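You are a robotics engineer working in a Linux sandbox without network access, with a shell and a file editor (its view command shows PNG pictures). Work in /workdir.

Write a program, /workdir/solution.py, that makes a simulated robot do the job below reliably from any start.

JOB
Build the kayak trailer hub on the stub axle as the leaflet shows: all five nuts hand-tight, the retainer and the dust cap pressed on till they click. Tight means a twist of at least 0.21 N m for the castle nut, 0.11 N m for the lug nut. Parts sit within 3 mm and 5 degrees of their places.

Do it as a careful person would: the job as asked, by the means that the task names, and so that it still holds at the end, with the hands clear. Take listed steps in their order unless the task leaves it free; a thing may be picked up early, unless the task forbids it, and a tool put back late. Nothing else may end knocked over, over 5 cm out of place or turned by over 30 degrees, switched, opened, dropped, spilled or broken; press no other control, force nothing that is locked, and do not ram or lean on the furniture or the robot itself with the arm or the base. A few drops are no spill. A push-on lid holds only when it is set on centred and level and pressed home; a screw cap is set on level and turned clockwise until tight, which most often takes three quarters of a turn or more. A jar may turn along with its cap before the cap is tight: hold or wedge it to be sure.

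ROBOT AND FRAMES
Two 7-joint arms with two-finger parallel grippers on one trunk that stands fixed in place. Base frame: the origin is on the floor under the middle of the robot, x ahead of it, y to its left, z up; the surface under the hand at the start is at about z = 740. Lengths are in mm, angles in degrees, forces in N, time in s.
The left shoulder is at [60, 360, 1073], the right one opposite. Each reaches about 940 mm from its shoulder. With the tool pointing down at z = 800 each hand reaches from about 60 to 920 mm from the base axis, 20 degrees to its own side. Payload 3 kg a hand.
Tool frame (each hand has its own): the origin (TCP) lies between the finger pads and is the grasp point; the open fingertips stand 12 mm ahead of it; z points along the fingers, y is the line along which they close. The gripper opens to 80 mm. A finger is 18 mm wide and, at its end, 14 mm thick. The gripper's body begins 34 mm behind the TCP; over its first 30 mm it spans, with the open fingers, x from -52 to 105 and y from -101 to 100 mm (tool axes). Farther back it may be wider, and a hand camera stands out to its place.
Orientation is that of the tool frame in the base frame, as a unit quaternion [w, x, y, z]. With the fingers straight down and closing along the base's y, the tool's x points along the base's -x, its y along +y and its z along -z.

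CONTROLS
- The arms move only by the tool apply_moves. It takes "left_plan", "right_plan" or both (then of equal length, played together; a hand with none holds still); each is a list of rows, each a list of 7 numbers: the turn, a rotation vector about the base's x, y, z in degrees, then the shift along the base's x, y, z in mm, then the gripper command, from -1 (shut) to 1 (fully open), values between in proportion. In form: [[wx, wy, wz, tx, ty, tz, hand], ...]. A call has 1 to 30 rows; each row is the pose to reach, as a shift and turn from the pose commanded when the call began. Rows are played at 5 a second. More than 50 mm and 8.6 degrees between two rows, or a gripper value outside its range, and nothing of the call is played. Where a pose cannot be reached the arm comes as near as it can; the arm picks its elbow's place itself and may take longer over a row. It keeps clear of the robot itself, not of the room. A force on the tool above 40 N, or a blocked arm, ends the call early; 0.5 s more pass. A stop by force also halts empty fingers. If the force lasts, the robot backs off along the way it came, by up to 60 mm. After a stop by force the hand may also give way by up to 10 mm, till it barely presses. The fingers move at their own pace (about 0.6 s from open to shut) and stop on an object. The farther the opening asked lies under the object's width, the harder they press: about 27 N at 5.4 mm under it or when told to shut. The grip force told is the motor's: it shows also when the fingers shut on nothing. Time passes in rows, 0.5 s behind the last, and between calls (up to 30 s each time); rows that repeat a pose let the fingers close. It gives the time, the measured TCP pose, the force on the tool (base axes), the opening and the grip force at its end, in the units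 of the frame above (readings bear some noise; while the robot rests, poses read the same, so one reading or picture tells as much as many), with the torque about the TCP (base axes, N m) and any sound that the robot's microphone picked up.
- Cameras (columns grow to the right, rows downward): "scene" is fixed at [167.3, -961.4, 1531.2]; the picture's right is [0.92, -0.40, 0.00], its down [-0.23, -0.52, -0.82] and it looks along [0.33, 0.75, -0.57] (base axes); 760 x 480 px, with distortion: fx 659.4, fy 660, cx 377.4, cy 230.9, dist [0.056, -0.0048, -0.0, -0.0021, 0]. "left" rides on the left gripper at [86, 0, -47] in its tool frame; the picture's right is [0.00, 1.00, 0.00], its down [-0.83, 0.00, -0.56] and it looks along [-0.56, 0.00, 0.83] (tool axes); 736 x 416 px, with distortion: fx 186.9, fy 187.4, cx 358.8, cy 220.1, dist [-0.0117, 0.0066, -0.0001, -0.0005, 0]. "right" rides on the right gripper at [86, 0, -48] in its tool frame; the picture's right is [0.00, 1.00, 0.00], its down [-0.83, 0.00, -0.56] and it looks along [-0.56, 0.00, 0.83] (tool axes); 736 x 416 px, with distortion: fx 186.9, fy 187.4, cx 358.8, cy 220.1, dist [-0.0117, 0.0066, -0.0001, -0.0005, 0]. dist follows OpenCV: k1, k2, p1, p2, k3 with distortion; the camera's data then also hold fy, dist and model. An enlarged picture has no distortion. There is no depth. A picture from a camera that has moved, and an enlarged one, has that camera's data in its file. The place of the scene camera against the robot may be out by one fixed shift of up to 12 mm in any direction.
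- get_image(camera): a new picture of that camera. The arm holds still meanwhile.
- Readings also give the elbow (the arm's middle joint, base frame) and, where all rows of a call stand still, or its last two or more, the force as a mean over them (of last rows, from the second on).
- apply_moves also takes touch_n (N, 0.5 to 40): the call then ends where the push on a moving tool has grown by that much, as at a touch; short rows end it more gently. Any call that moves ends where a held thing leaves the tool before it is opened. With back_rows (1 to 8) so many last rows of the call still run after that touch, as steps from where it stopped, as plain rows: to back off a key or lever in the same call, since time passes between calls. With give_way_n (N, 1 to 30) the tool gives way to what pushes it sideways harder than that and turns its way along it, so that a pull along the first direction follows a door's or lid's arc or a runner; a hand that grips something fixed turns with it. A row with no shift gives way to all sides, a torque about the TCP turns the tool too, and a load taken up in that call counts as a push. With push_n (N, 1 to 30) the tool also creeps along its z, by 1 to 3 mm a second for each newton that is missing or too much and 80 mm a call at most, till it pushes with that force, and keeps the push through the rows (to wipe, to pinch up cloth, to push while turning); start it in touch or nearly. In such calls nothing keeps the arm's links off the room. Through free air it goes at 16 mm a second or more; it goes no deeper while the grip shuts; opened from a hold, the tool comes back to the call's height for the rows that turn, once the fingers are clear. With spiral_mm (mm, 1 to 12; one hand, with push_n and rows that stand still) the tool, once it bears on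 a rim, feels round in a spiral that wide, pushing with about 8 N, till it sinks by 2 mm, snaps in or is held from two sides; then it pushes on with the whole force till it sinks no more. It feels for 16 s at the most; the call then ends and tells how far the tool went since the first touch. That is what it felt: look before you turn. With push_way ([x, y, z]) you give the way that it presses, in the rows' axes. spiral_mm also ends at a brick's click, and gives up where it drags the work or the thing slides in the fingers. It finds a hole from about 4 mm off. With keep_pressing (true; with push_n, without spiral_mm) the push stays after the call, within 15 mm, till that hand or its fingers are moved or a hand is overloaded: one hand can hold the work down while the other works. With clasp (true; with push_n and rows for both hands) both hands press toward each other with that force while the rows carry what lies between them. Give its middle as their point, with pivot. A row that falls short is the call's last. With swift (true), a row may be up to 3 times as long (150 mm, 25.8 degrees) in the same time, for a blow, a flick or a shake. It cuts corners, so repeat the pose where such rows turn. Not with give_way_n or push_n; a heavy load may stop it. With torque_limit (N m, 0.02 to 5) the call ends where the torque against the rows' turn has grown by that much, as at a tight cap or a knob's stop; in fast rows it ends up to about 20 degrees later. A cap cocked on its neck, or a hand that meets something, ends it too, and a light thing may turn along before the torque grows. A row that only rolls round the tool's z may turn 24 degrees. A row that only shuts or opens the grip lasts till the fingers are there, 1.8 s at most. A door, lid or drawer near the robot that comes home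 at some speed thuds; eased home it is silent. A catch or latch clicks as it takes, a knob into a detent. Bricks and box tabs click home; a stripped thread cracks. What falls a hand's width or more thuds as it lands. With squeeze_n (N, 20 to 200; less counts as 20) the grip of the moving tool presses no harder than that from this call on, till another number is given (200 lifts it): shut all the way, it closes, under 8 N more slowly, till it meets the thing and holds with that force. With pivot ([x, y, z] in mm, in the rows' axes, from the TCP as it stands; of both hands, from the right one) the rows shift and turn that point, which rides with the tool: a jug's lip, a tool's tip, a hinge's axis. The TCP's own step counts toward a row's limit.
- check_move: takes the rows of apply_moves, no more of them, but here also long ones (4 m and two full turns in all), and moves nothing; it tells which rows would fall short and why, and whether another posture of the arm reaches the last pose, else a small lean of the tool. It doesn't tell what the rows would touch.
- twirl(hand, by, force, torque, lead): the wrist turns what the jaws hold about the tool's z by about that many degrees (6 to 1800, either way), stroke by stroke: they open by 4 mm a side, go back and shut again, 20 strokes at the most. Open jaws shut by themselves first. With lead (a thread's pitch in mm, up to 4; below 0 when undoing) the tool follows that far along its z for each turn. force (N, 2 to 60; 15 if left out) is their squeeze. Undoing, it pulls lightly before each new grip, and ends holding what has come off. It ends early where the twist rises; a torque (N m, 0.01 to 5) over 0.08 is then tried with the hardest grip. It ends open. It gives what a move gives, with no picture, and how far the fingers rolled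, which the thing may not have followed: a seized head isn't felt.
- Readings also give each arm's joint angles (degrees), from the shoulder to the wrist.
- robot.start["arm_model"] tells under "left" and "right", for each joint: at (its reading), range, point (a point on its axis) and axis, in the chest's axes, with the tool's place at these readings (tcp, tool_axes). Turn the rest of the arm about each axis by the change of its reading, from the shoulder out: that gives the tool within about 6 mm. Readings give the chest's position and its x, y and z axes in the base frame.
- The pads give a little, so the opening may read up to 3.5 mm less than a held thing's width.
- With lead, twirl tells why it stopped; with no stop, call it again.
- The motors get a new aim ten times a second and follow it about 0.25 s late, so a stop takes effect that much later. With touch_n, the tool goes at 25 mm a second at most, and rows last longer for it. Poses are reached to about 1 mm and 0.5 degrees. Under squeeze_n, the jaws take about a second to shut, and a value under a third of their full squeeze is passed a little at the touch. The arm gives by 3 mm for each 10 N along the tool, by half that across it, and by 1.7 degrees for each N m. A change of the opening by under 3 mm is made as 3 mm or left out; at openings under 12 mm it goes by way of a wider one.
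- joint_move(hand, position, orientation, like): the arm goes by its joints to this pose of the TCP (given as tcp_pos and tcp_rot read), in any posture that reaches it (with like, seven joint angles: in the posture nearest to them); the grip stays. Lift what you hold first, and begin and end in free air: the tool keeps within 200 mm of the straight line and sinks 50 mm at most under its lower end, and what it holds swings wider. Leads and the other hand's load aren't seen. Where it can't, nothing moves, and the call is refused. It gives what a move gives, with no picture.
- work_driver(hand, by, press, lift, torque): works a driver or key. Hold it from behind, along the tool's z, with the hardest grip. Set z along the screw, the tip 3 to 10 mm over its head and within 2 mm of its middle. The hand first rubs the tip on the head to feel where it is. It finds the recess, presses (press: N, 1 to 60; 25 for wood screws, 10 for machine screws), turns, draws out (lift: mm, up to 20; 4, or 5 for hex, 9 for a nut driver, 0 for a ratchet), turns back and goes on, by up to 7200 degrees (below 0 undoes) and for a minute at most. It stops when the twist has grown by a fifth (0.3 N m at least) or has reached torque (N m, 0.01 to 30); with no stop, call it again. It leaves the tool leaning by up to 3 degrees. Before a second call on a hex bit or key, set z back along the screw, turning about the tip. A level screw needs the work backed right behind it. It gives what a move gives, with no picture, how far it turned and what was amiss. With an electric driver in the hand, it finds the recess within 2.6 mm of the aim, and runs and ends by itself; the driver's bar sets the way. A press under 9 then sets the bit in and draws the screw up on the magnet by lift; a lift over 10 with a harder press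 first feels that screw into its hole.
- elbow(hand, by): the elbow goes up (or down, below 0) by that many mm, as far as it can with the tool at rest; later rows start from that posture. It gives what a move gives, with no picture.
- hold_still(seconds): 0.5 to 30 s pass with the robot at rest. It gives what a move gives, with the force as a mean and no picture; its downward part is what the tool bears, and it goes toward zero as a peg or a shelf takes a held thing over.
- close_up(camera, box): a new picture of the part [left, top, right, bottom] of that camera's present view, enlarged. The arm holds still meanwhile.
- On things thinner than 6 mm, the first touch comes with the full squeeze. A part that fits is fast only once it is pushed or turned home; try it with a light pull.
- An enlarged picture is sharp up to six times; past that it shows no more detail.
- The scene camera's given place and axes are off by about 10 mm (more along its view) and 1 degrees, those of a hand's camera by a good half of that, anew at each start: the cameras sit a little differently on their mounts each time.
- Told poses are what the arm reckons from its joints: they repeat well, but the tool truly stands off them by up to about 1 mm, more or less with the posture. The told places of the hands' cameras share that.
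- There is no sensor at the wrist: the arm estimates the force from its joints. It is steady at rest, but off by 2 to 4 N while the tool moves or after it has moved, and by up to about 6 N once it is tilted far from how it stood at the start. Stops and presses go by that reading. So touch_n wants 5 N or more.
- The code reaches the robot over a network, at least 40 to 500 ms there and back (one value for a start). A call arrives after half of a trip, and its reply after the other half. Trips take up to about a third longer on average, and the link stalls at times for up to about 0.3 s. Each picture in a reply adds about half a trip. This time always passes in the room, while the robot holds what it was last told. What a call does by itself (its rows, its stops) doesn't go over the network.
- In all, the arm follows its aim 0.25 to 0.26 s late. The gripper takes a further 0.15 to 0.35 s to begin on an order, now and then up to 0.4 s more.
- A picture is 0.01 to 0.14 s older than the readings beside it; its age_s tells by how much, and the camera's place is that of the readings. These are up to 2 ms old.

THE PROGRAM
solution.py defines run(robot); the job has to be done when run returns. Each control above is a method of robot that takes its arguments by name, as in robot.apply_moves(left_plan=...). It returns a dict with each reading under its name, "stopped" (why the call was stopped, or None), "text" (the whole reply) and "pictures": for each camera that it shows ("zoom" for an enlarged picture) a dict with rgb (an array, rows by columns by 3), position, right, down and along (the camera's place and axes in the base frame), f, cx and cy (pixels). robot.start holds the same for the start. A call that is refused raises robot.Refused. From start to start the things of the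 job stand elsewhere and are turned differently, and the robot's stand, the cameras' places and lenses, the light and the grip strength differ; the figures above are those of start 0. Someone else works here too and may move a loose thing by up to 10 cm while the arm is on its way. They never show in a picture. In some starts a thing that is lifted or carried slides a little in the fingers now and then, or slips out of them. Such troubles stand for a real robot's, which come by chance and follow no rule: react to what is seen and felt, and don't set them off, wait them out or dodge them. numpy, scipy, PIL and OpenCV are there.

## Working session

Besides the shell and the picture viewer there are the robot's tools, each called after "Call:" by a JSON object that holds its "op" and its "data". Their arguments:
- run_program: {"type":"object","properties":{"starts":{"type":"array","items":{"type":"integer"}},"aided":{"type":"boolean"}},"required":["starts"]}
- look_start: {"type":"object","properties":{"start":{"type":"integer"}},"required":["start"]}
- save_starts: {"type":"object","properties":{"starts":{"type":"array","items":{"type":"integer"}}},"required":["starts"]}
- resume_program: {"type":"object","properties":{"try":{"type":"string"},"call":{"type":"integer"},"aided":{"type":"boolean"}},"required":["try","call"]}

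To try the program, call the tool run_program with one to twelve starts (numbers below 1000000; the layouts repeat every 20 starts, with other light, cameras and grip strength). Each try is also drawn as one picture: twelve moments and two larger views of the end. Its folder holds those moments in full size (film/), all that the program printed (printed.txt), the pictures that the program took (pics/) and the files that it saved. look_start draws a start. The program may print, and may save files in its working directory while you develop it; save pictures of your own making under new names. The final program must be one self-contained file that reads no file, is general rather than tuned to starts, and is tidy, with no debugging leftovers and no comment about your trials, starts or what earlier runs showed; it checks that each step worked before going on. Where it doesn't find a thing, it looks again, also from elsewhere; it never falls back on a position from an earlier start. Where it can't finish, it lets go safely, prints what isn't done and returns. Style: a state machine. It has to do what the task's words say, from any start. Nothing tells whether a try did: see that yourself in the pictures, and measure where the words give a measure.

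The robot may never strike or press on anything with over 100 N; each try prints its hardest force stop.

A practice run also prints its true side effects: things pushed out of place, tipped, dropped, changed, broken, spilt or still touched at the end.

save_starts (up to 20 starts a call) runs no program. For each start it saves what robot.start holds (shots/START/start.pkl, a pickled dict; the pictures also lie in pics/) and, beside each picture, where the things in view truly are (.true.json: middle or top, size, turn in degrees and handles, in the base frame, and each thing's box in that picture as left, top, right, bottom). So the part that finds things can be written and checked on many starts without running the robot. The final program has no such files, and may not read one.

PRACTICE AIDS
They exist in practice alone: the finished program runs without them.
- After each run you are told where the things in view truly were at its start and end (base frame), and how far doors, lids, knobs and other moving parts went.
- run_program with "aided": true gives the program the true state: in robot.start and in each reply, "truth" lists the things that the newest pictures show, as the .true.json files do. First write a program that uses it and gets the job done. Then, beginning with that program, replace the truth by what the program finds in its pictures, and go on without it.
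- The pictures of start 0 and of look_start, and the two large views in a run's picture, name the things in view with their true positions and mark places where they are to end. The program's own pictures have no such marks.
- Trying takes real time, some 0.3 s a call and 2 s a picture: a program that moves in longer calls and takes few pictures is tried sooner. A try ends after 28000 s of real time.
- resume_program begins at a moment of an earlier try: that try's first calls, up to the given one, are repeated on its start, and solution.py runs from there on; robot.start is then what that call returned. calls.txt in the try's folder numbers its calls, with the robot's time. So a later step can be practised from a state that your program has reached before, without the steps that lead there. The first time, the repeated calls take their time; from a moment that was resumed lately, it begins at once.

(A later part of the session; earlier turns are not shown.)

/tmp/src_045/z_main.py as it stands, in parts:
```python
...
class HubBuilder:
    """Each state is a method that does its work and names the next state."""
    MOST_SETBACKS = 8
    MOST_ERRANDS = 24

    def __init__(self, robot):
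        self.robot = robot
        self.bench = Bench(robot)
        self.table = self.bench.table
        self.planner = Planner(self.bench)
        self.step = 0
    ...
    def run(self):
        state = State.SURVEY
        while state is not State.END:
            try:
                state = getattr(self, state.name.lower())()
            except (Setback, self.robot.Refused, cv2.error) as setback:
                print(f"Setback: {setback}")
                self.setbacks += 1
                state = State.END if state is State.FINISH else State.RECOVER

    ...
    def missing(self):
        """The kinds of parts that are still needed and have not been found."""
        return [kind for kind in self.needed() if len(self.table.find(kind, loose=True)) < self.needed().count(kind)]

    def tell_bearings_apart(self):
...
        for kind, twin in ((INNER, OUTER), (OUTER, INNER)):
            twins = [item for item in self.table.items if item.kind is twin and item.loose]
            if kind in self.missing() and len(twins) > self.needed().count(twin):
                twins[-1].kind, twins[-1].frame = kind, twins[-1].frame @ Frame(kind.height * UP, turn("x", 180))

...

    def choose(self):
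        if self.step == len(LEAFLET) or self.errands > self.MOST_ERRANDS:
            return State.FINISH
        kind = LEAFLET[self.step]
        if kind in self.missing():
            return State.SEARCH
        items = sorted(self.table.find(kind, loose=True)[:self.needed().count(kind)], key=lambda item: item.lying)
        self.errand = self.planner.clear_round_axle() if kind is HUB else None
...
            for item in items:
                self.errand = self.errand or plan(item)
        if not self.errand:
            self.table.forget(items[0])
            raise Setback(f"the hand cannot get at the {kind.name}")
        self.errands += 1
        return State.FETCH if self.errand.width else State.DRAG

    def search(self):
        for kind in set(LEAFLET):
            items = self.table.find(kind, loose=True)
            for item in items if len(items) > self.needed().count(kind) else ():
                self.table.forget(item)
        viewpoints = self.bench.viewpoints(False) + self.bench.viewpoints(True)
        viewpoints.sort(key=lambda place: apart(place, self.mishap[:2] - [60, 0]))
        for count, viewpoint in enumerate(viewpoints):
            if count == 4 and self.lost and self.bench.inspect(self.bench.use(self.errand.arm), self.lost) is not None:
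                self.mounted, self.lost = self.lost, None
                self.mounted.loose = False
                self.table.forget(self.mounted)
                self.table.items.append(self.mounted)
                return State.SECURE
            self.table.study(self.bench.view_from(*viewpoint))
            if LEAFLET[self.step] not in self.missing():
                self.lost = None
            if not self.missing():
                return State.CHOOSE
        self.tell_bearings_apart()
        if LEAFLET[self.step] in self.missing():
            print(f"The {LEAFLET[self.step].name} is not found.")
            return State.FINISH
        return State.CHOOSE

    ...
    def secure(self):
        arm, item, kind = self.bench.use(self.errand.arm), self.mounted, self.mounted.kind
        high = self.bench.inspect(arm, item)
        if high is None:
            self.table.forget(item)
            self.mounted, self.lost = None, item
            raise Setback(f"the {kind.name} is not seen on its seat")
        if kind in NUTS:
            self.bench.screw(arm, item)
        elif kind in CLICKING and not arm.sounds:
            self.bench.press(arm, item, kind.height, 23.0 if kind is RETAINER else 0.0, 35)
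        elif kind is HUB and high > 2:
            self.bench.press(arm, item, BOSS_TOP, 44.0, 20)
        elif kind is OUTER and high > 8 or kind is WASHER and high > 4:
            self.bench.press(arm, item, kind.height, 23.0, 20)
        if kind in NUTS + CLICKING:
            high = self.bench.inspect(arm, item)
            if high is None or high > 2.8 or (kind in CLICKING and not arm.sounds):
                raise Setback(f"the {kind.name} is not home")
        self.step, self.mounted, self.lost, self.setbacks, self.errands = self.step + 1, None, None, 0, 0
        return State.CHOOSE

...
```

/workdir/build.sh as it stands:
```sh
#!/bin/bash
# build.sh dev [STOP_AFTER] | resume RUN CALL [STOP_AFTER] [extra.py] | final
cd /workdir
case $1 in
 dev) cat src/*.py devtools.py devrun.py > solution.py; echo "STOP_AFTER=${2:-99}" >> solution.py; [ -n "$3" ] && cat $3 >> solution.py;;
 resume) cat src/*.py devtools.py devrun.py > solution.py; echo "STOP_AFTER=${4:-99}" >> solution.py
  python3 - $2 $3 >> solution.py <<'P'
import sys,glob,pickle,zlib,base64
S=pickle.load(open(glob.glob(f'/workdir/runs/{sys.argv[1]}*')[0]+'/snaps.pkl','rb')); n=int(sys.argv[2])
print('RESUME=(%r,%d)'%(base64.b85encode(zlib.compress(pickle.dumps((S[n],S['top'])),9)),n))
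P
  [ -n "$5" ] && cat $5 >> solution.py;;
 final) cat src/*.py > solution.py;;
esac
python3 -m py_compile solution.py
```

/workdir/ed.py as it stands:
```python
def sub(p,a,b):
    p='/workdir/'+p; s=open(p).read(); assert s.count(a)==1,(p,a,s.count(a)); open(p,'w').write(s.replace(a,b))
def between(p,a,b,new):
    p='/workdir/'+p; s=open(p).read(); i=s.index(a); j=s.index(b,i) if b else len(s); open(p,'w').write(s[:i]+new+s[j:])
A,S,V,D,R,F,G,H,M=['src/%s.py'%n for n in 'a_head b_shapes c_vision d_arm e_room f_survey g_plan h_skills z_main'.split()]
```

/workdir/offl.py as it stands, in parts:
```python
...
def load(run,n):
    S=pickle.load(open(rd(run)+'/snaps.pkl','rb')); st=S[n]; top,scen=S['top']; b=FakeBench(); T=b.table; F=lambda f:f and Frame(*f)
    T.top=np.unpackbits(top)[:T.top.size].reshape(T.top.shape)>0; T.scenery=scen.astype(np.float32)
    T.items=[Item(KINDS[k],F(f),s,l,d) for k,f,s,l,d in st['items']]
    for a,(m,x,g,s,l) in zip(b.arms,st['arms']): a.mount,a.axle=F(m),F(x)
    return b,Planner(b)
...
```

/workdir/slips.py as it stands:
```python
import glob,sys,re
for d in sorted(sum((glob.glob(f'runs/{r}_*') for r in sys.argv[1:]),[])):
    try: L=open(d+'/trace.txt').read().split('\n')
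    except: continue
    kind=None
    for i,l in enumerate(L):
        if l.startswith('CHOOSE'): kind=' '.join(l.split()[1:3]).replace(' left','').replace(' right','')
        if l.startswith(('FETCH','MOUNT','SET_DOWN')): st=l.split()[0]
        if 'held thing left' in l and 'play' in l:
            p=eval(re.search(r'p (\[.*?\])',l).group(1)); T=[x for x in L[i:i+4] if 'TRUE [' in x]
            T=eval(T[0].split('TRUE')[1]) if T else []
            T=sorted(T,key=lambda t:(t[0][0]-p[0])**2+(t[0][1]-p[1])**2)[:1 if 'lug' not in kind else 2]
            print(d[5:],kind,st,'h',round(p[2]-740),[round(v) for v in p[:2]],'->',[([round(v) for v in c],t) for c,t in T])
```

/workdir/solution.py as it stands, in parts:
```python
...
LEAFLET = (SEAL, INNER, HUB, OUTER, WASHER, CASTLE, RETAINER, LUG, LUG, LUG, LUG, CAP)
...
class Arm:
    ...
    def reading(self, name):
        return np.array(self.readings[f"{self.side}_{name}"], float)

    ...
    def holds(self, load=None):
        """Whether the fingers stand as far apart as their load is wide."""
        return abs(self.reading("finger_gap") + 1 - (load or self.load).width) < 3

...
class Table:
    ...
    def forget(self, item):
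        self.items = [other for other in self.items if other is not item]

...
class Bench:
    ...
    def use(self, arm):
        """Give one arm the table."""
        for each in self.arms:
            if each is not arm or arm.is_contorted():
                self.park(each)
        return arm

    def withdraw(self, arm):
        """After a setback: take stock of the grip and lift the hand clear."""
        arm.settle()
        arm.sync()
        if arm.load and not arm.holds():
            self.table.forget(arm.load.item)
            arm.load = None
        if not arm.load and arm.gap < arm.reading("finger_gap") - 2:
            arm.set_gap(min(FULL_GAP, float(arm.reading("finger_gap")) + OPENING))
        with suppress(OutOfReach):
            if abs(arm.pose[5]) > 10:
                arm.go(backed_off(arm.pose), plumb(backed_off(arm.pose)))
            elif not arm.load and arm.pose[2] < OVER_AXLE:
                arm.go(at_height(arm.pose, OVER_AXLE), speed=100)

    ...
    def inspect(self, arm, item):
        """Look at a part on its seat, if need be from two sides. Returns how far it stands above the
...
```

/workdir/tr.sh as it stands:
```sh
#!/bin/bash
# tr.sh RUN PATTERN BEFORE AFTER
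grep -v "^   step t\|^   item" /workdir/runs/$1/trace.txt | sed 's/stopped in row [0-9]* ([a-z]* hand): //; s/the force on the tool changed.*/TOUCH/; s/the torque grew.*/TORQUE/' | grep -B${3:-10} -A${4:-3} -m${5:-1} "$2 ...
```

View /tmp/m.png

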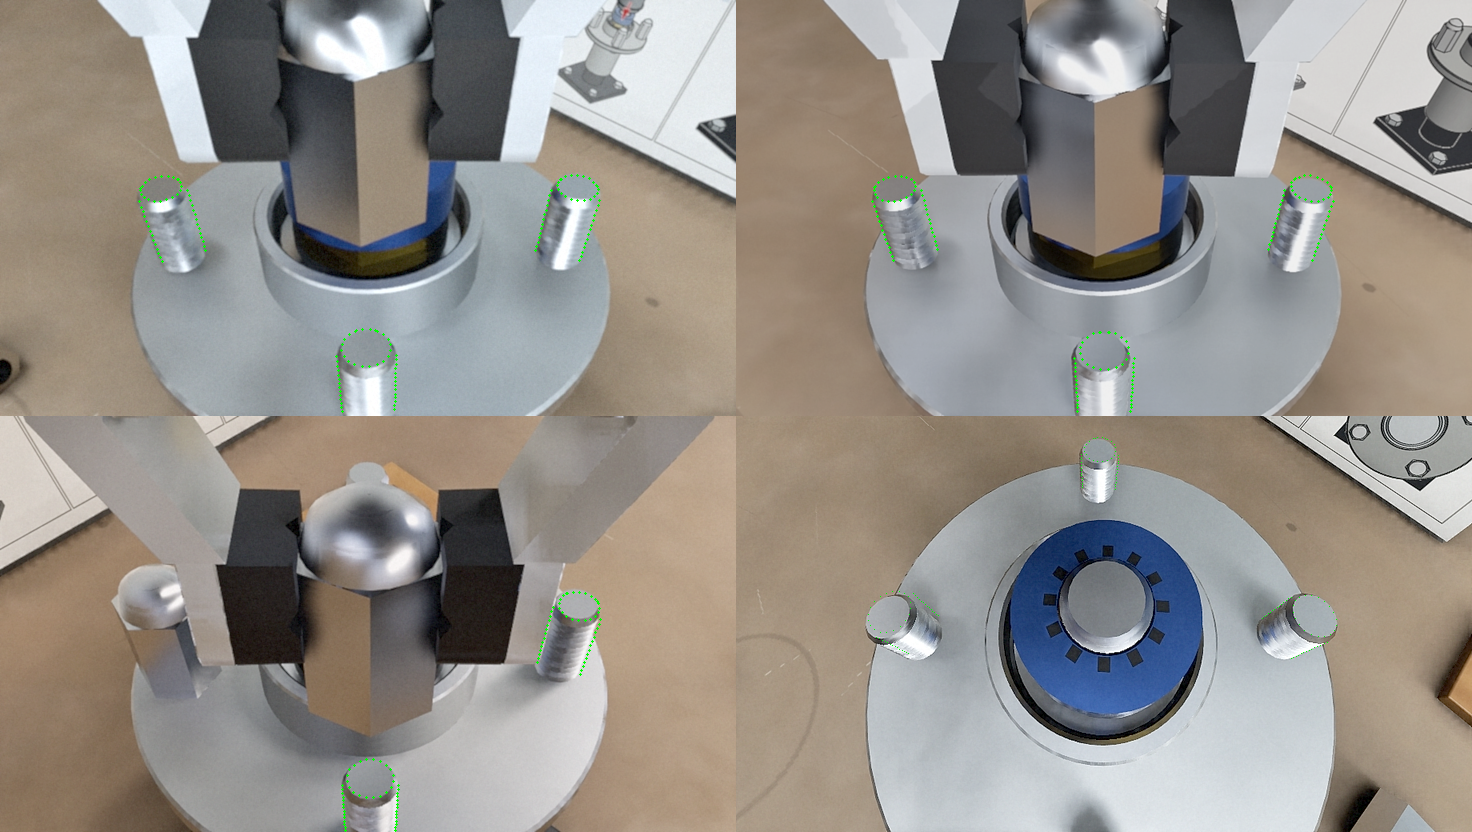

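```bash
cd /workdir && python3 slips.py 048 | cut -c1-160; ./tr.sh 048_start60 "did not close on the inner" 8 8 | cut -c1-190 | grep -v "   item"; echo; ./tr.sh 048_start60 "retainer is not in the fingers" 4 8 | cut -c1-190| grep -v "   item"; echo;  ./tr.sh 048_start60 "right arm was stopped" 10 8 | cut -c1-190| grep -v "   item"
```

```text
048_start54 outer bearing FETCH h 44 [485, -183] -> [([485, -183, 747], 180)]
048_start54 castle nut MOUNT h 101 [483, 53] -> [([470, 59, 749], 0)]
048_start58 hub MOUNT h 117 [625, -3] -> [([642, -48, 786], 0)]
048_start58 castle nut FETCH h 40 [740, -353] -> [([740, -353, 749], 0)]
048_start58 castle nut MOUNT h 156 [542, -181] -> [([543, -222, 749], 0)]
048_start58 retainer MOUNT h 36 [573, -358] -> [([555, -401, 746], 0)]
048_start58 lug nut SET_DOWN h 51 [510, 134] -> [([522, 121, 750], 90), ([587, 122, 749], 90)]
048_start58 dust cap MOUNT h 109 [477, -247] -> [([458, -285, 756], 0)]
048_start60 inner bearing MOUNT h 131 [604, 76] -> [([601, 82, 748], 0)]
048_start60 inner bearing FETCH h 49 [599, 82] -> [([607, 79, 748], 0)]
048_start60 retainer FETCH h 37 [568, -327] -> [([569, -328, 746], 0)]
048_start60 lug nut SET_DOWN h 36 [555, -181] -> [([566, -177, 755], 0), ([645, -245, 749], 90)]
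048_start61 lug nut SET_DOWN h 39 [650, 420] -> [([651, 424, 750], 90), ([704, 263, 749], 90)]
048_start61 lug nut SET_DOWN h 52 [614, 271] -> [([611, 268, 750], 90), ([600, 50, 863], 0)]
   held [16.08  0.25  3.11] [-57.3  -0.3] gap 20.8
SET_DOWN call 210 t 284.9 inner bearing
   fit 49 in_hand lug nut [514.1  302.83 776.4 ] tilt 90.3 yaw 156.4 score 0.82
   held [16.07  0.26  3.08] [-57.3  -0.3] gap 20.8
   let go t 293.1 p [530.1, 300.2, 753.2] yaw -7.5 F [0.7, -1.2, 1.3] T [0.05, 0.0, 0.1] gap 32.0  
CHOOSE inner bearing left [599.  83. 761. -30. -33.   0.] cost 3.8 put [527. 151. 762. -24. -33.   0.] cpu 0.5 [ 27.  22. -17. 141.  19.  19. -14.]
FETCH call 221 t 295.6 inner bearing
   fit 50 pick inner bearing [601.3   81.19 741.14] tilt 0.1 yaw 0.0 score 0.73
   SETBACK the fingers did not close on the inner bearing
      TRUE [([603.0, 81.0, 748.0], 0), ([516.0, -139.0, 747.0], 180)]
RECOVER call 231 t 310.0 inner bearing
   play t 313.3 p [599.4, 81.8, 788.7] yaw -29.9 F [0.8, -0.4, -1.6] T [0.02, 0.06, 0.25] gap 40.6  the held thing left the tool; the commanded pose is now the measured one
   SETBACK the left arm did not get there: the held thing left the tool; the commanded pose is now the measured one
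      TRUE [([607.0, 79.0, 748.0], 0), ([516.0, -139.0, 747.0], 180)]
RECOVER call 235 t 313.3 inner bearing
SEARCH call 239 t 319.1 inner bearing
CHOOSE inner bearing right [604.  80. 758. 135.  52.   0.] cost 8.8 put [497. 123. 759. 137.  52.   0.] cpu 0.6 [-18.  -4.   5. 122.   1.  62. -14.]

      TRUE castle nut [650.0, 0.0, 863.0] yaw 67.0 tilt 0 [854.0, 872.0]
CHOOSE retainer right [ 569. -325.  754.   30.    0.    0.] cost 0.1 put None cpu 0.0 [28. 33.  4. 92. -2. 54. 26.]
FETCH call 574 t 797.7 retainer
   fit 89 pick retainer [ 568.5  -327.17  739.85] tilt 0.0 yaw 0.0 score 0.88
   SETBACK the retainer is not in the fingers as it should be
      TRUE [([569.0, -328.0, 746.0], 0)]
RECOVER call 586 t 813.2 retainer
   play t 815.9 p [568.4, -326.8, 777.0] yaw 30.7 F [-0.1, -0.8, -2.0] T [-0.02, 0.04, -0.15] gap 35.6  the held thing left the tool; the commanded pose is now the measured on
   SETBACK the right arm did not get there: the held thing left the tool; the commanded pose is now the measured one
      TRUE [([569.0, -328.0, 746.0], 0)]
RECOVER call 590 t 815.9 retainer
SEARCH call 594 t 821.7 retainer
CHOOSE retainer right [ 569. -328.  754.   -0.    0.    0.] cost 0.0 put None cpu 0.0 [  2.  12.  -4. 111.   0.  72.  -2.]

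   let go t 904.6 p [529.9, -210.1, 755.0] yaw 17.9 F [-0.3, -1.4, 1.1] T [0.15, -0.01, 0.06] gap 32.0  
CHOOSE lug nut right [ 540. -207.  757.   18.   50.    0.] cost 0.8 put [ 554. -182.  768.   20.  -33.    0.] cpu 0.3 [ 22.  22.  -4. 138.   5.  20.  -4.]
FETCH call 666 t 907.1 lug nut
   fit 102 pick lug nut [ 515.98 -214.71  749.94] tilt 90.0 yaw 109.6 score 0.73
   fit 103 in_hand lug nut [ 516.29 -214.46  771.65] tilt 89.9 yaw 87.8 score 0.71
   held [10.14 -0.17 23.91] [-36.9   0.3] gap 21.1
SET_DOWN call 678 t 922.4 lug nut
   fit 104 in_hand lug nut [ 558.24 -180.93  766.83] tilt 6.9 yaw 19.9 score 0.78
   held [10.14 -0.17 23.91] [-36.8   0.3] gap 21.1
   play t 930.4 p [554.7, -181.4, 775.7] yaw 20.1 F [2.8, 1.0, 1.5] T [-0.41, 0.17, -0.04] gap 16.2  the held thing left the tool; the commanded pose is now the measured one
   SETBACK the right arm was stopped: the held thing left the tool; the commanded pose is now the measured one
      TRUE [([650.0, 0.0, 863.0], 0), ([650.0, 0.0, 868.0], 0), ([529.0, 301.0, 750.0], 90), ([650.0, 409.0, 749.0], 90), ([566.0, -177.0, 755.0], 0), ([645.0, -245.0, 749.0],
RECOVER call 685 t 930.4 lug nut
SEARCH call 689 t 936.1 lug nut
CHOOSE lug nut right [ 566. -176.  762.   27.    0.    0.] cost 0.0 put None cpu 0.0 [ 29.   6.  -2. 120.  10.  72.  22.]
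FETCH call 704 t 953.3 lug nut
   fit 112 pick lug nut [ 565.67 -177.76  740.71] tilt 0.0 yaw -3.1 score 0.62
   fit 113 in_hand lug nut [ 564.75 -177.71  762.99] tilt 0.8 yaw -2.9 score 0.73
   held [ 1.54 -0.05 20.4 ] [ 0.5 -0.1] gap 18.8
```

```bash
cd /workdir && cat > /tmp/e8.py <<'E'
from ed import *
sub(H,'''        if arm.load and not arm.holds():
            self.table.forget(arm.load.item)
            arm.load = None
        if not arm.load and arm.gap < arm.reading("finger_gap") - 2:
''','''        slipped = arm.load and not arm.holds()
        if slipped:
            self.table.forget(arm.load.item)
            arm.load = None
        if slipped or (not arm.load and arm.gap < arm.reading("finger_gap") - 2):
''')
sub(M,"MOST_SETBACKS = 8","MOST_SETBACKS = 12")
sub(M,'''    def choose(self):
''','''    def choose(self):
        self.lost = None
''')
sub(M,'''            if count == 4 and self.lost and self.bench.inspect(self.bench.use(self.errand.arm), self.lost) is not None:
''','''            if count == 4 and self.is_lost_part_seated():
''')
sub(M,'''            if LEAFLET[self.step] not in self.missing():
                self.lost = None
''','')
sub(M,'''    def tell_bearings_apart(self):''','''    def is_lost_part_seated(self):
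        """A part that left the fingers over its seat may have fallen onto it."""
        return (self.lost and self.lost.kind in self.missing()
                and self.bench.inspect(self.bench.use(self.errand.arm), self.lost) is not None)

    def tell_bearings_apart(self):''')
sub(M,"self.step, self.mounted, self.lost, self.setbacks, self.errands = self.step + 1, None, None, 0, 0","self.step, self.mounted, self.setbacks, self.errands = self.step + 1, None, 0, 0")
sub(M,"self.robot.Refused, cv2.error)","self.robot.Refused, cv2.error, np.linalg.LinAlgError)")
E
python3 /tmp/e8.py; awk 'length>120' src/*.py; cat src/z_main.py; python3 -m pyflakes src/z_main.py 2>/dev/null | head -0; ./build.sh final; wc solution.py
```

```text
# ---------------------------------------------------------------- the state machine

class State(Enum):
    SURVEY = auto()
    CHOOSE = auto()
    SEARCH = auto()
    FETCH = auto()
    SET_DOWN = auto()
    TURN_OVER = auto()
    STOW = auto()
    DRAG = auto()
    MOUNT = auto()
    SECURE = auto()
    RECOVER = auto()
    FINISH = auto()
    END = auto()


class HubBuilder:
    """Each state is a method that does its work and names the next state."""
    MOST_SETBACKS = 12
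    MOST_ERRANDS = 24

    def __init__(self, robot):
        self.robot = robot
        self.bench = Bench(robot)
        self.table = self.bench.table
        self.planner = Planner(self.bench)
        self.step = 0
        self.errand = None
        self.mounted = self.lost = None
        self.mishap = np.array([600.0, 0.0, TABLE])
        self.setbacks = self.errands = 0

    def run(self):
        state = State.SURVEY
        while state is not State.END:
            try:
                state = getattr(self, state.name.lower())()
            except (Setback, self.robot.Refused, cv2.error, np.linalg.LinAlgError) as setback:
                print(f"Setback: {setback}")
                self.setbacks += 1
                state = State.END if state is State.FINISH else State.RECOVER

    def needed(self):
        return LEAFLET[self.step + bool(self.mounted):]

    def missing(self):
        """The kinds of parts that are still needed and have not been found."""
        return [kind for kind in self.needed() if len(self.table.find(kind, loose=True)) < self.needed().count(kind)]

    def is_lost_part_seated(self):
        """A part that left the fingers over its seat may have fallen onto it."""
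        return (self.lost and self.lost.kind in self.missing()
                and self.bench.inspect(self.bench.use(self.errand.arm), self.lost) is not None)

    def tell_bearings_apart(self):
        """A bearing that has fallen on its back looks like the other one."""
        for kind, twin in ((INNER, OUTER), (OUTER, INNER)):
            twins = [item for item in self.table.items if item.kind is twin and item.loose]
            if kind in self.missing() and len(twins) > self.needed().count(twin):
                twins[-1].kind, twins[-1].frame = kind, twins[-1].frame @ Frame(kind.height * UP, turn("x", 180))

    def survey(self):
        for arm in self.bench.arms:
            self.bench.calibrate(arm)
        for again in (False, True):
            if not again or self.missing() or not self.table.find(AXLE):
                for index in range(len(self.bench.viewpoints(again))):
                    self.table.study(self.bench.view_from(*self.bench.viewpoints(again)[index]))
        if not self.table.find(AXLE):
            raise Setback("the stub axle is not found")
        self.table.chart()
        for arm in self.bench.arms:
            self.bench.gauge(arm)
        if not any(arm.axle for arm in self.bench.arms):
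            raise Setback("the tip of the axle is not found")
        return State.CHOOSE

    def choose(self):
        self.lost = None
        if self.step == len(LEAFLET) or self.errands > self.MOST_ERRANDS:
            return State.FINISH
        kind = LEAFLET[self.step]
        if kind in self.missing():
            return State.SEARCH
        items = sorted(self.table.find(kind, loose=True)[:self.needed().count(kind)], key=lambda item: item.lying)
        self.errand = self.planner.clear_round_axle() if kind is HUB else None
        for plan in (self.planner.advance, self.planner.make_way, self.planner.drag):
            for item in items:
                self.errand = self.errand or plan(item)
        if not self.errand:
            self.table.forget(items[0])
            raise Setback(f"the hand cannot get at the {kind.name}")
        self.errands += 1
        return State.FETCH if self.errand.width else State.DRAG

    def search(self):
        for kind in set(LEAFLET):
            items = self.table.find(kind, loose=True)
            for item in items if len(items) > self.needed().count(kind) else ():
                self.table.forget(item)
        viewpoints = self.bench.viewpoints(False) + self.bench.viewpoints(True)
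        viewpoints.sort(key=lambda place: apart(place, self.mishap[:2] - [60, 0]))
        for count, viewpoint in enumerate(viewpoints):
            if count == 4 and self.is_lost_part_seated():
                self.mounted, self.lost = self.lost, None
                self.mounted.loose = False
                self.table.forget(self.mounted)
                self.table.items.append(self.mounted)
                return State.SECURE
            self.table.study(self.bench.view_from(*viewpoint))
            if not self.missing():
                return State.CHOOSE
        self.tell_bearings_apart()
        if LEAFLET[self.step] in self.missing():
            print(f"The {LEAFLET[self.step].name} is not found.")
            return State.FINISH
        return State.CHOOSE

    def fetch(self):
        if not self.bench.pick(self.errand):
            return State.CHOOSE
        if self.errand.put is not None:
            return State.SET_DOWN
        return State.TURN_OVER if self.errand.item.inverted else State.MOUNT

    def set_down(self):
        self.bench.put_down(self.errand.arm, self.errand.put)
        return State.CHOOSE

    def turn_over(self):
        self.bench.turn_over(self.errand.arm)
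        return State.STOW

    def stow(self):
        arm = self.bench.use(next(arm for arm in self.bench.arms if arm.load))
        load, self.lost = arm.load, None
        load.item.stud = None
        puts = self.planner.put_poses(arm, load.item, load.held, self.errand.grasp[4], load.width)
        if not puts:
            return State.FINISH
        self.bench.put_down(arm, puts[0])
        return State.CHOOSE

    def drag(self):
        self.bench.drag(self.errand)
        self.table.forget(self.errand.item)
        self.mishap = self.errand.put
        return State.SEARCH

    def mount(self):
        arm, item = self.errand.arm, self.errand.item
        if item.kind is LUG:
            taken = [other.stud for other in self.table.find(LUG, loose=False)]
            choices = [Item(LUG, item.frame, stud=stud) for stud in range(len(STUDS)) if stud not in taken]
            item.stud = min(choices, key=lambda choice: arm.strain(self.bench.over_seat(arm, choice))).stud
        arm.sounds.clear()
        self.lost = item
        self.bench.set_on(arm)
        self.mounted, self.lost = item, None
        return State.SECURE

    def secure(self):
        arm, item, kind = self.bench.use(self.errand.arm), self.mounted, self.mounted.kind
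        high = self.bench.inspect(arm, item)
        if high is None:
            self.table.forget(item)
            self.mounted, self.lost = None, item
            raise Setback(f"the {kind.name} is not seen on its seat")
        if kind in NUTS:
            self.bench.screw(arm, item)
        elif kind in CLICKING and not arm.sounds:
            self.bench.press(arm, item, kind.height, 23.0 if kind is RETAINER else 0.0, 35)
        elif kind is HUB and high > 2:
            self.bench.press(arm, item, BOSS_TOP, 44.0, 20)
        elif kind is OUTER and high > 8 or kind is WASHER and high > 4:
            self.bench.press(arm, item, kind.height, 23.0, 20)
        if kind in NUTS + CLICKING:
            high = self.bench.inspect(arm, item)
            if high is None or high > 2.8 or (kind in CLICKING and not arm.sounds):
                raise Setback(f"the {kind.name} is not home")
        self.step, self.mounted, self.setbacks, self.errands = self.step + 1, None, 0, 0
        return State.CHOOSE

    def recover(self):
        if self.setbacks > self.MOST_SETBACKS:
            return State.FINISH
        if self.errand:
            self.mishap = self.errand.arm.reading("tcp_pos")
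        for arm in sorted(self.bench.arms, key=lambda arm: bool(arm.load)):
            self.bench.withdraw(arm)
        if any(arm.load for arm in self.bench.arms):
            return State.STOW
        if not any(arm.axle for arm in self.bench.arms):
            return State.SURVEY
        return State.SECURE if self.mounted else State.SEARCH

    def finish(self):
        undone = [kind.name for kind in LEAFLET[self.step:]]
        print(f"Not done: {', '.join(undone)}." if undone else "The hub is built.")
        for arm in self.bench.arms:
            if arm.load:
                arm.move(at_height(arm.pose, TABLE), speed=25, touch_n=12)
                self.bench.let_go(arm)
            self.bench.withdraw(arm)
        for arm in self.bench.arms:
            self.bench.park(arm)
        return State.END


def run(robot):
    HubBuilder(robot).run()
 1820 10029 86341 solution.py
```

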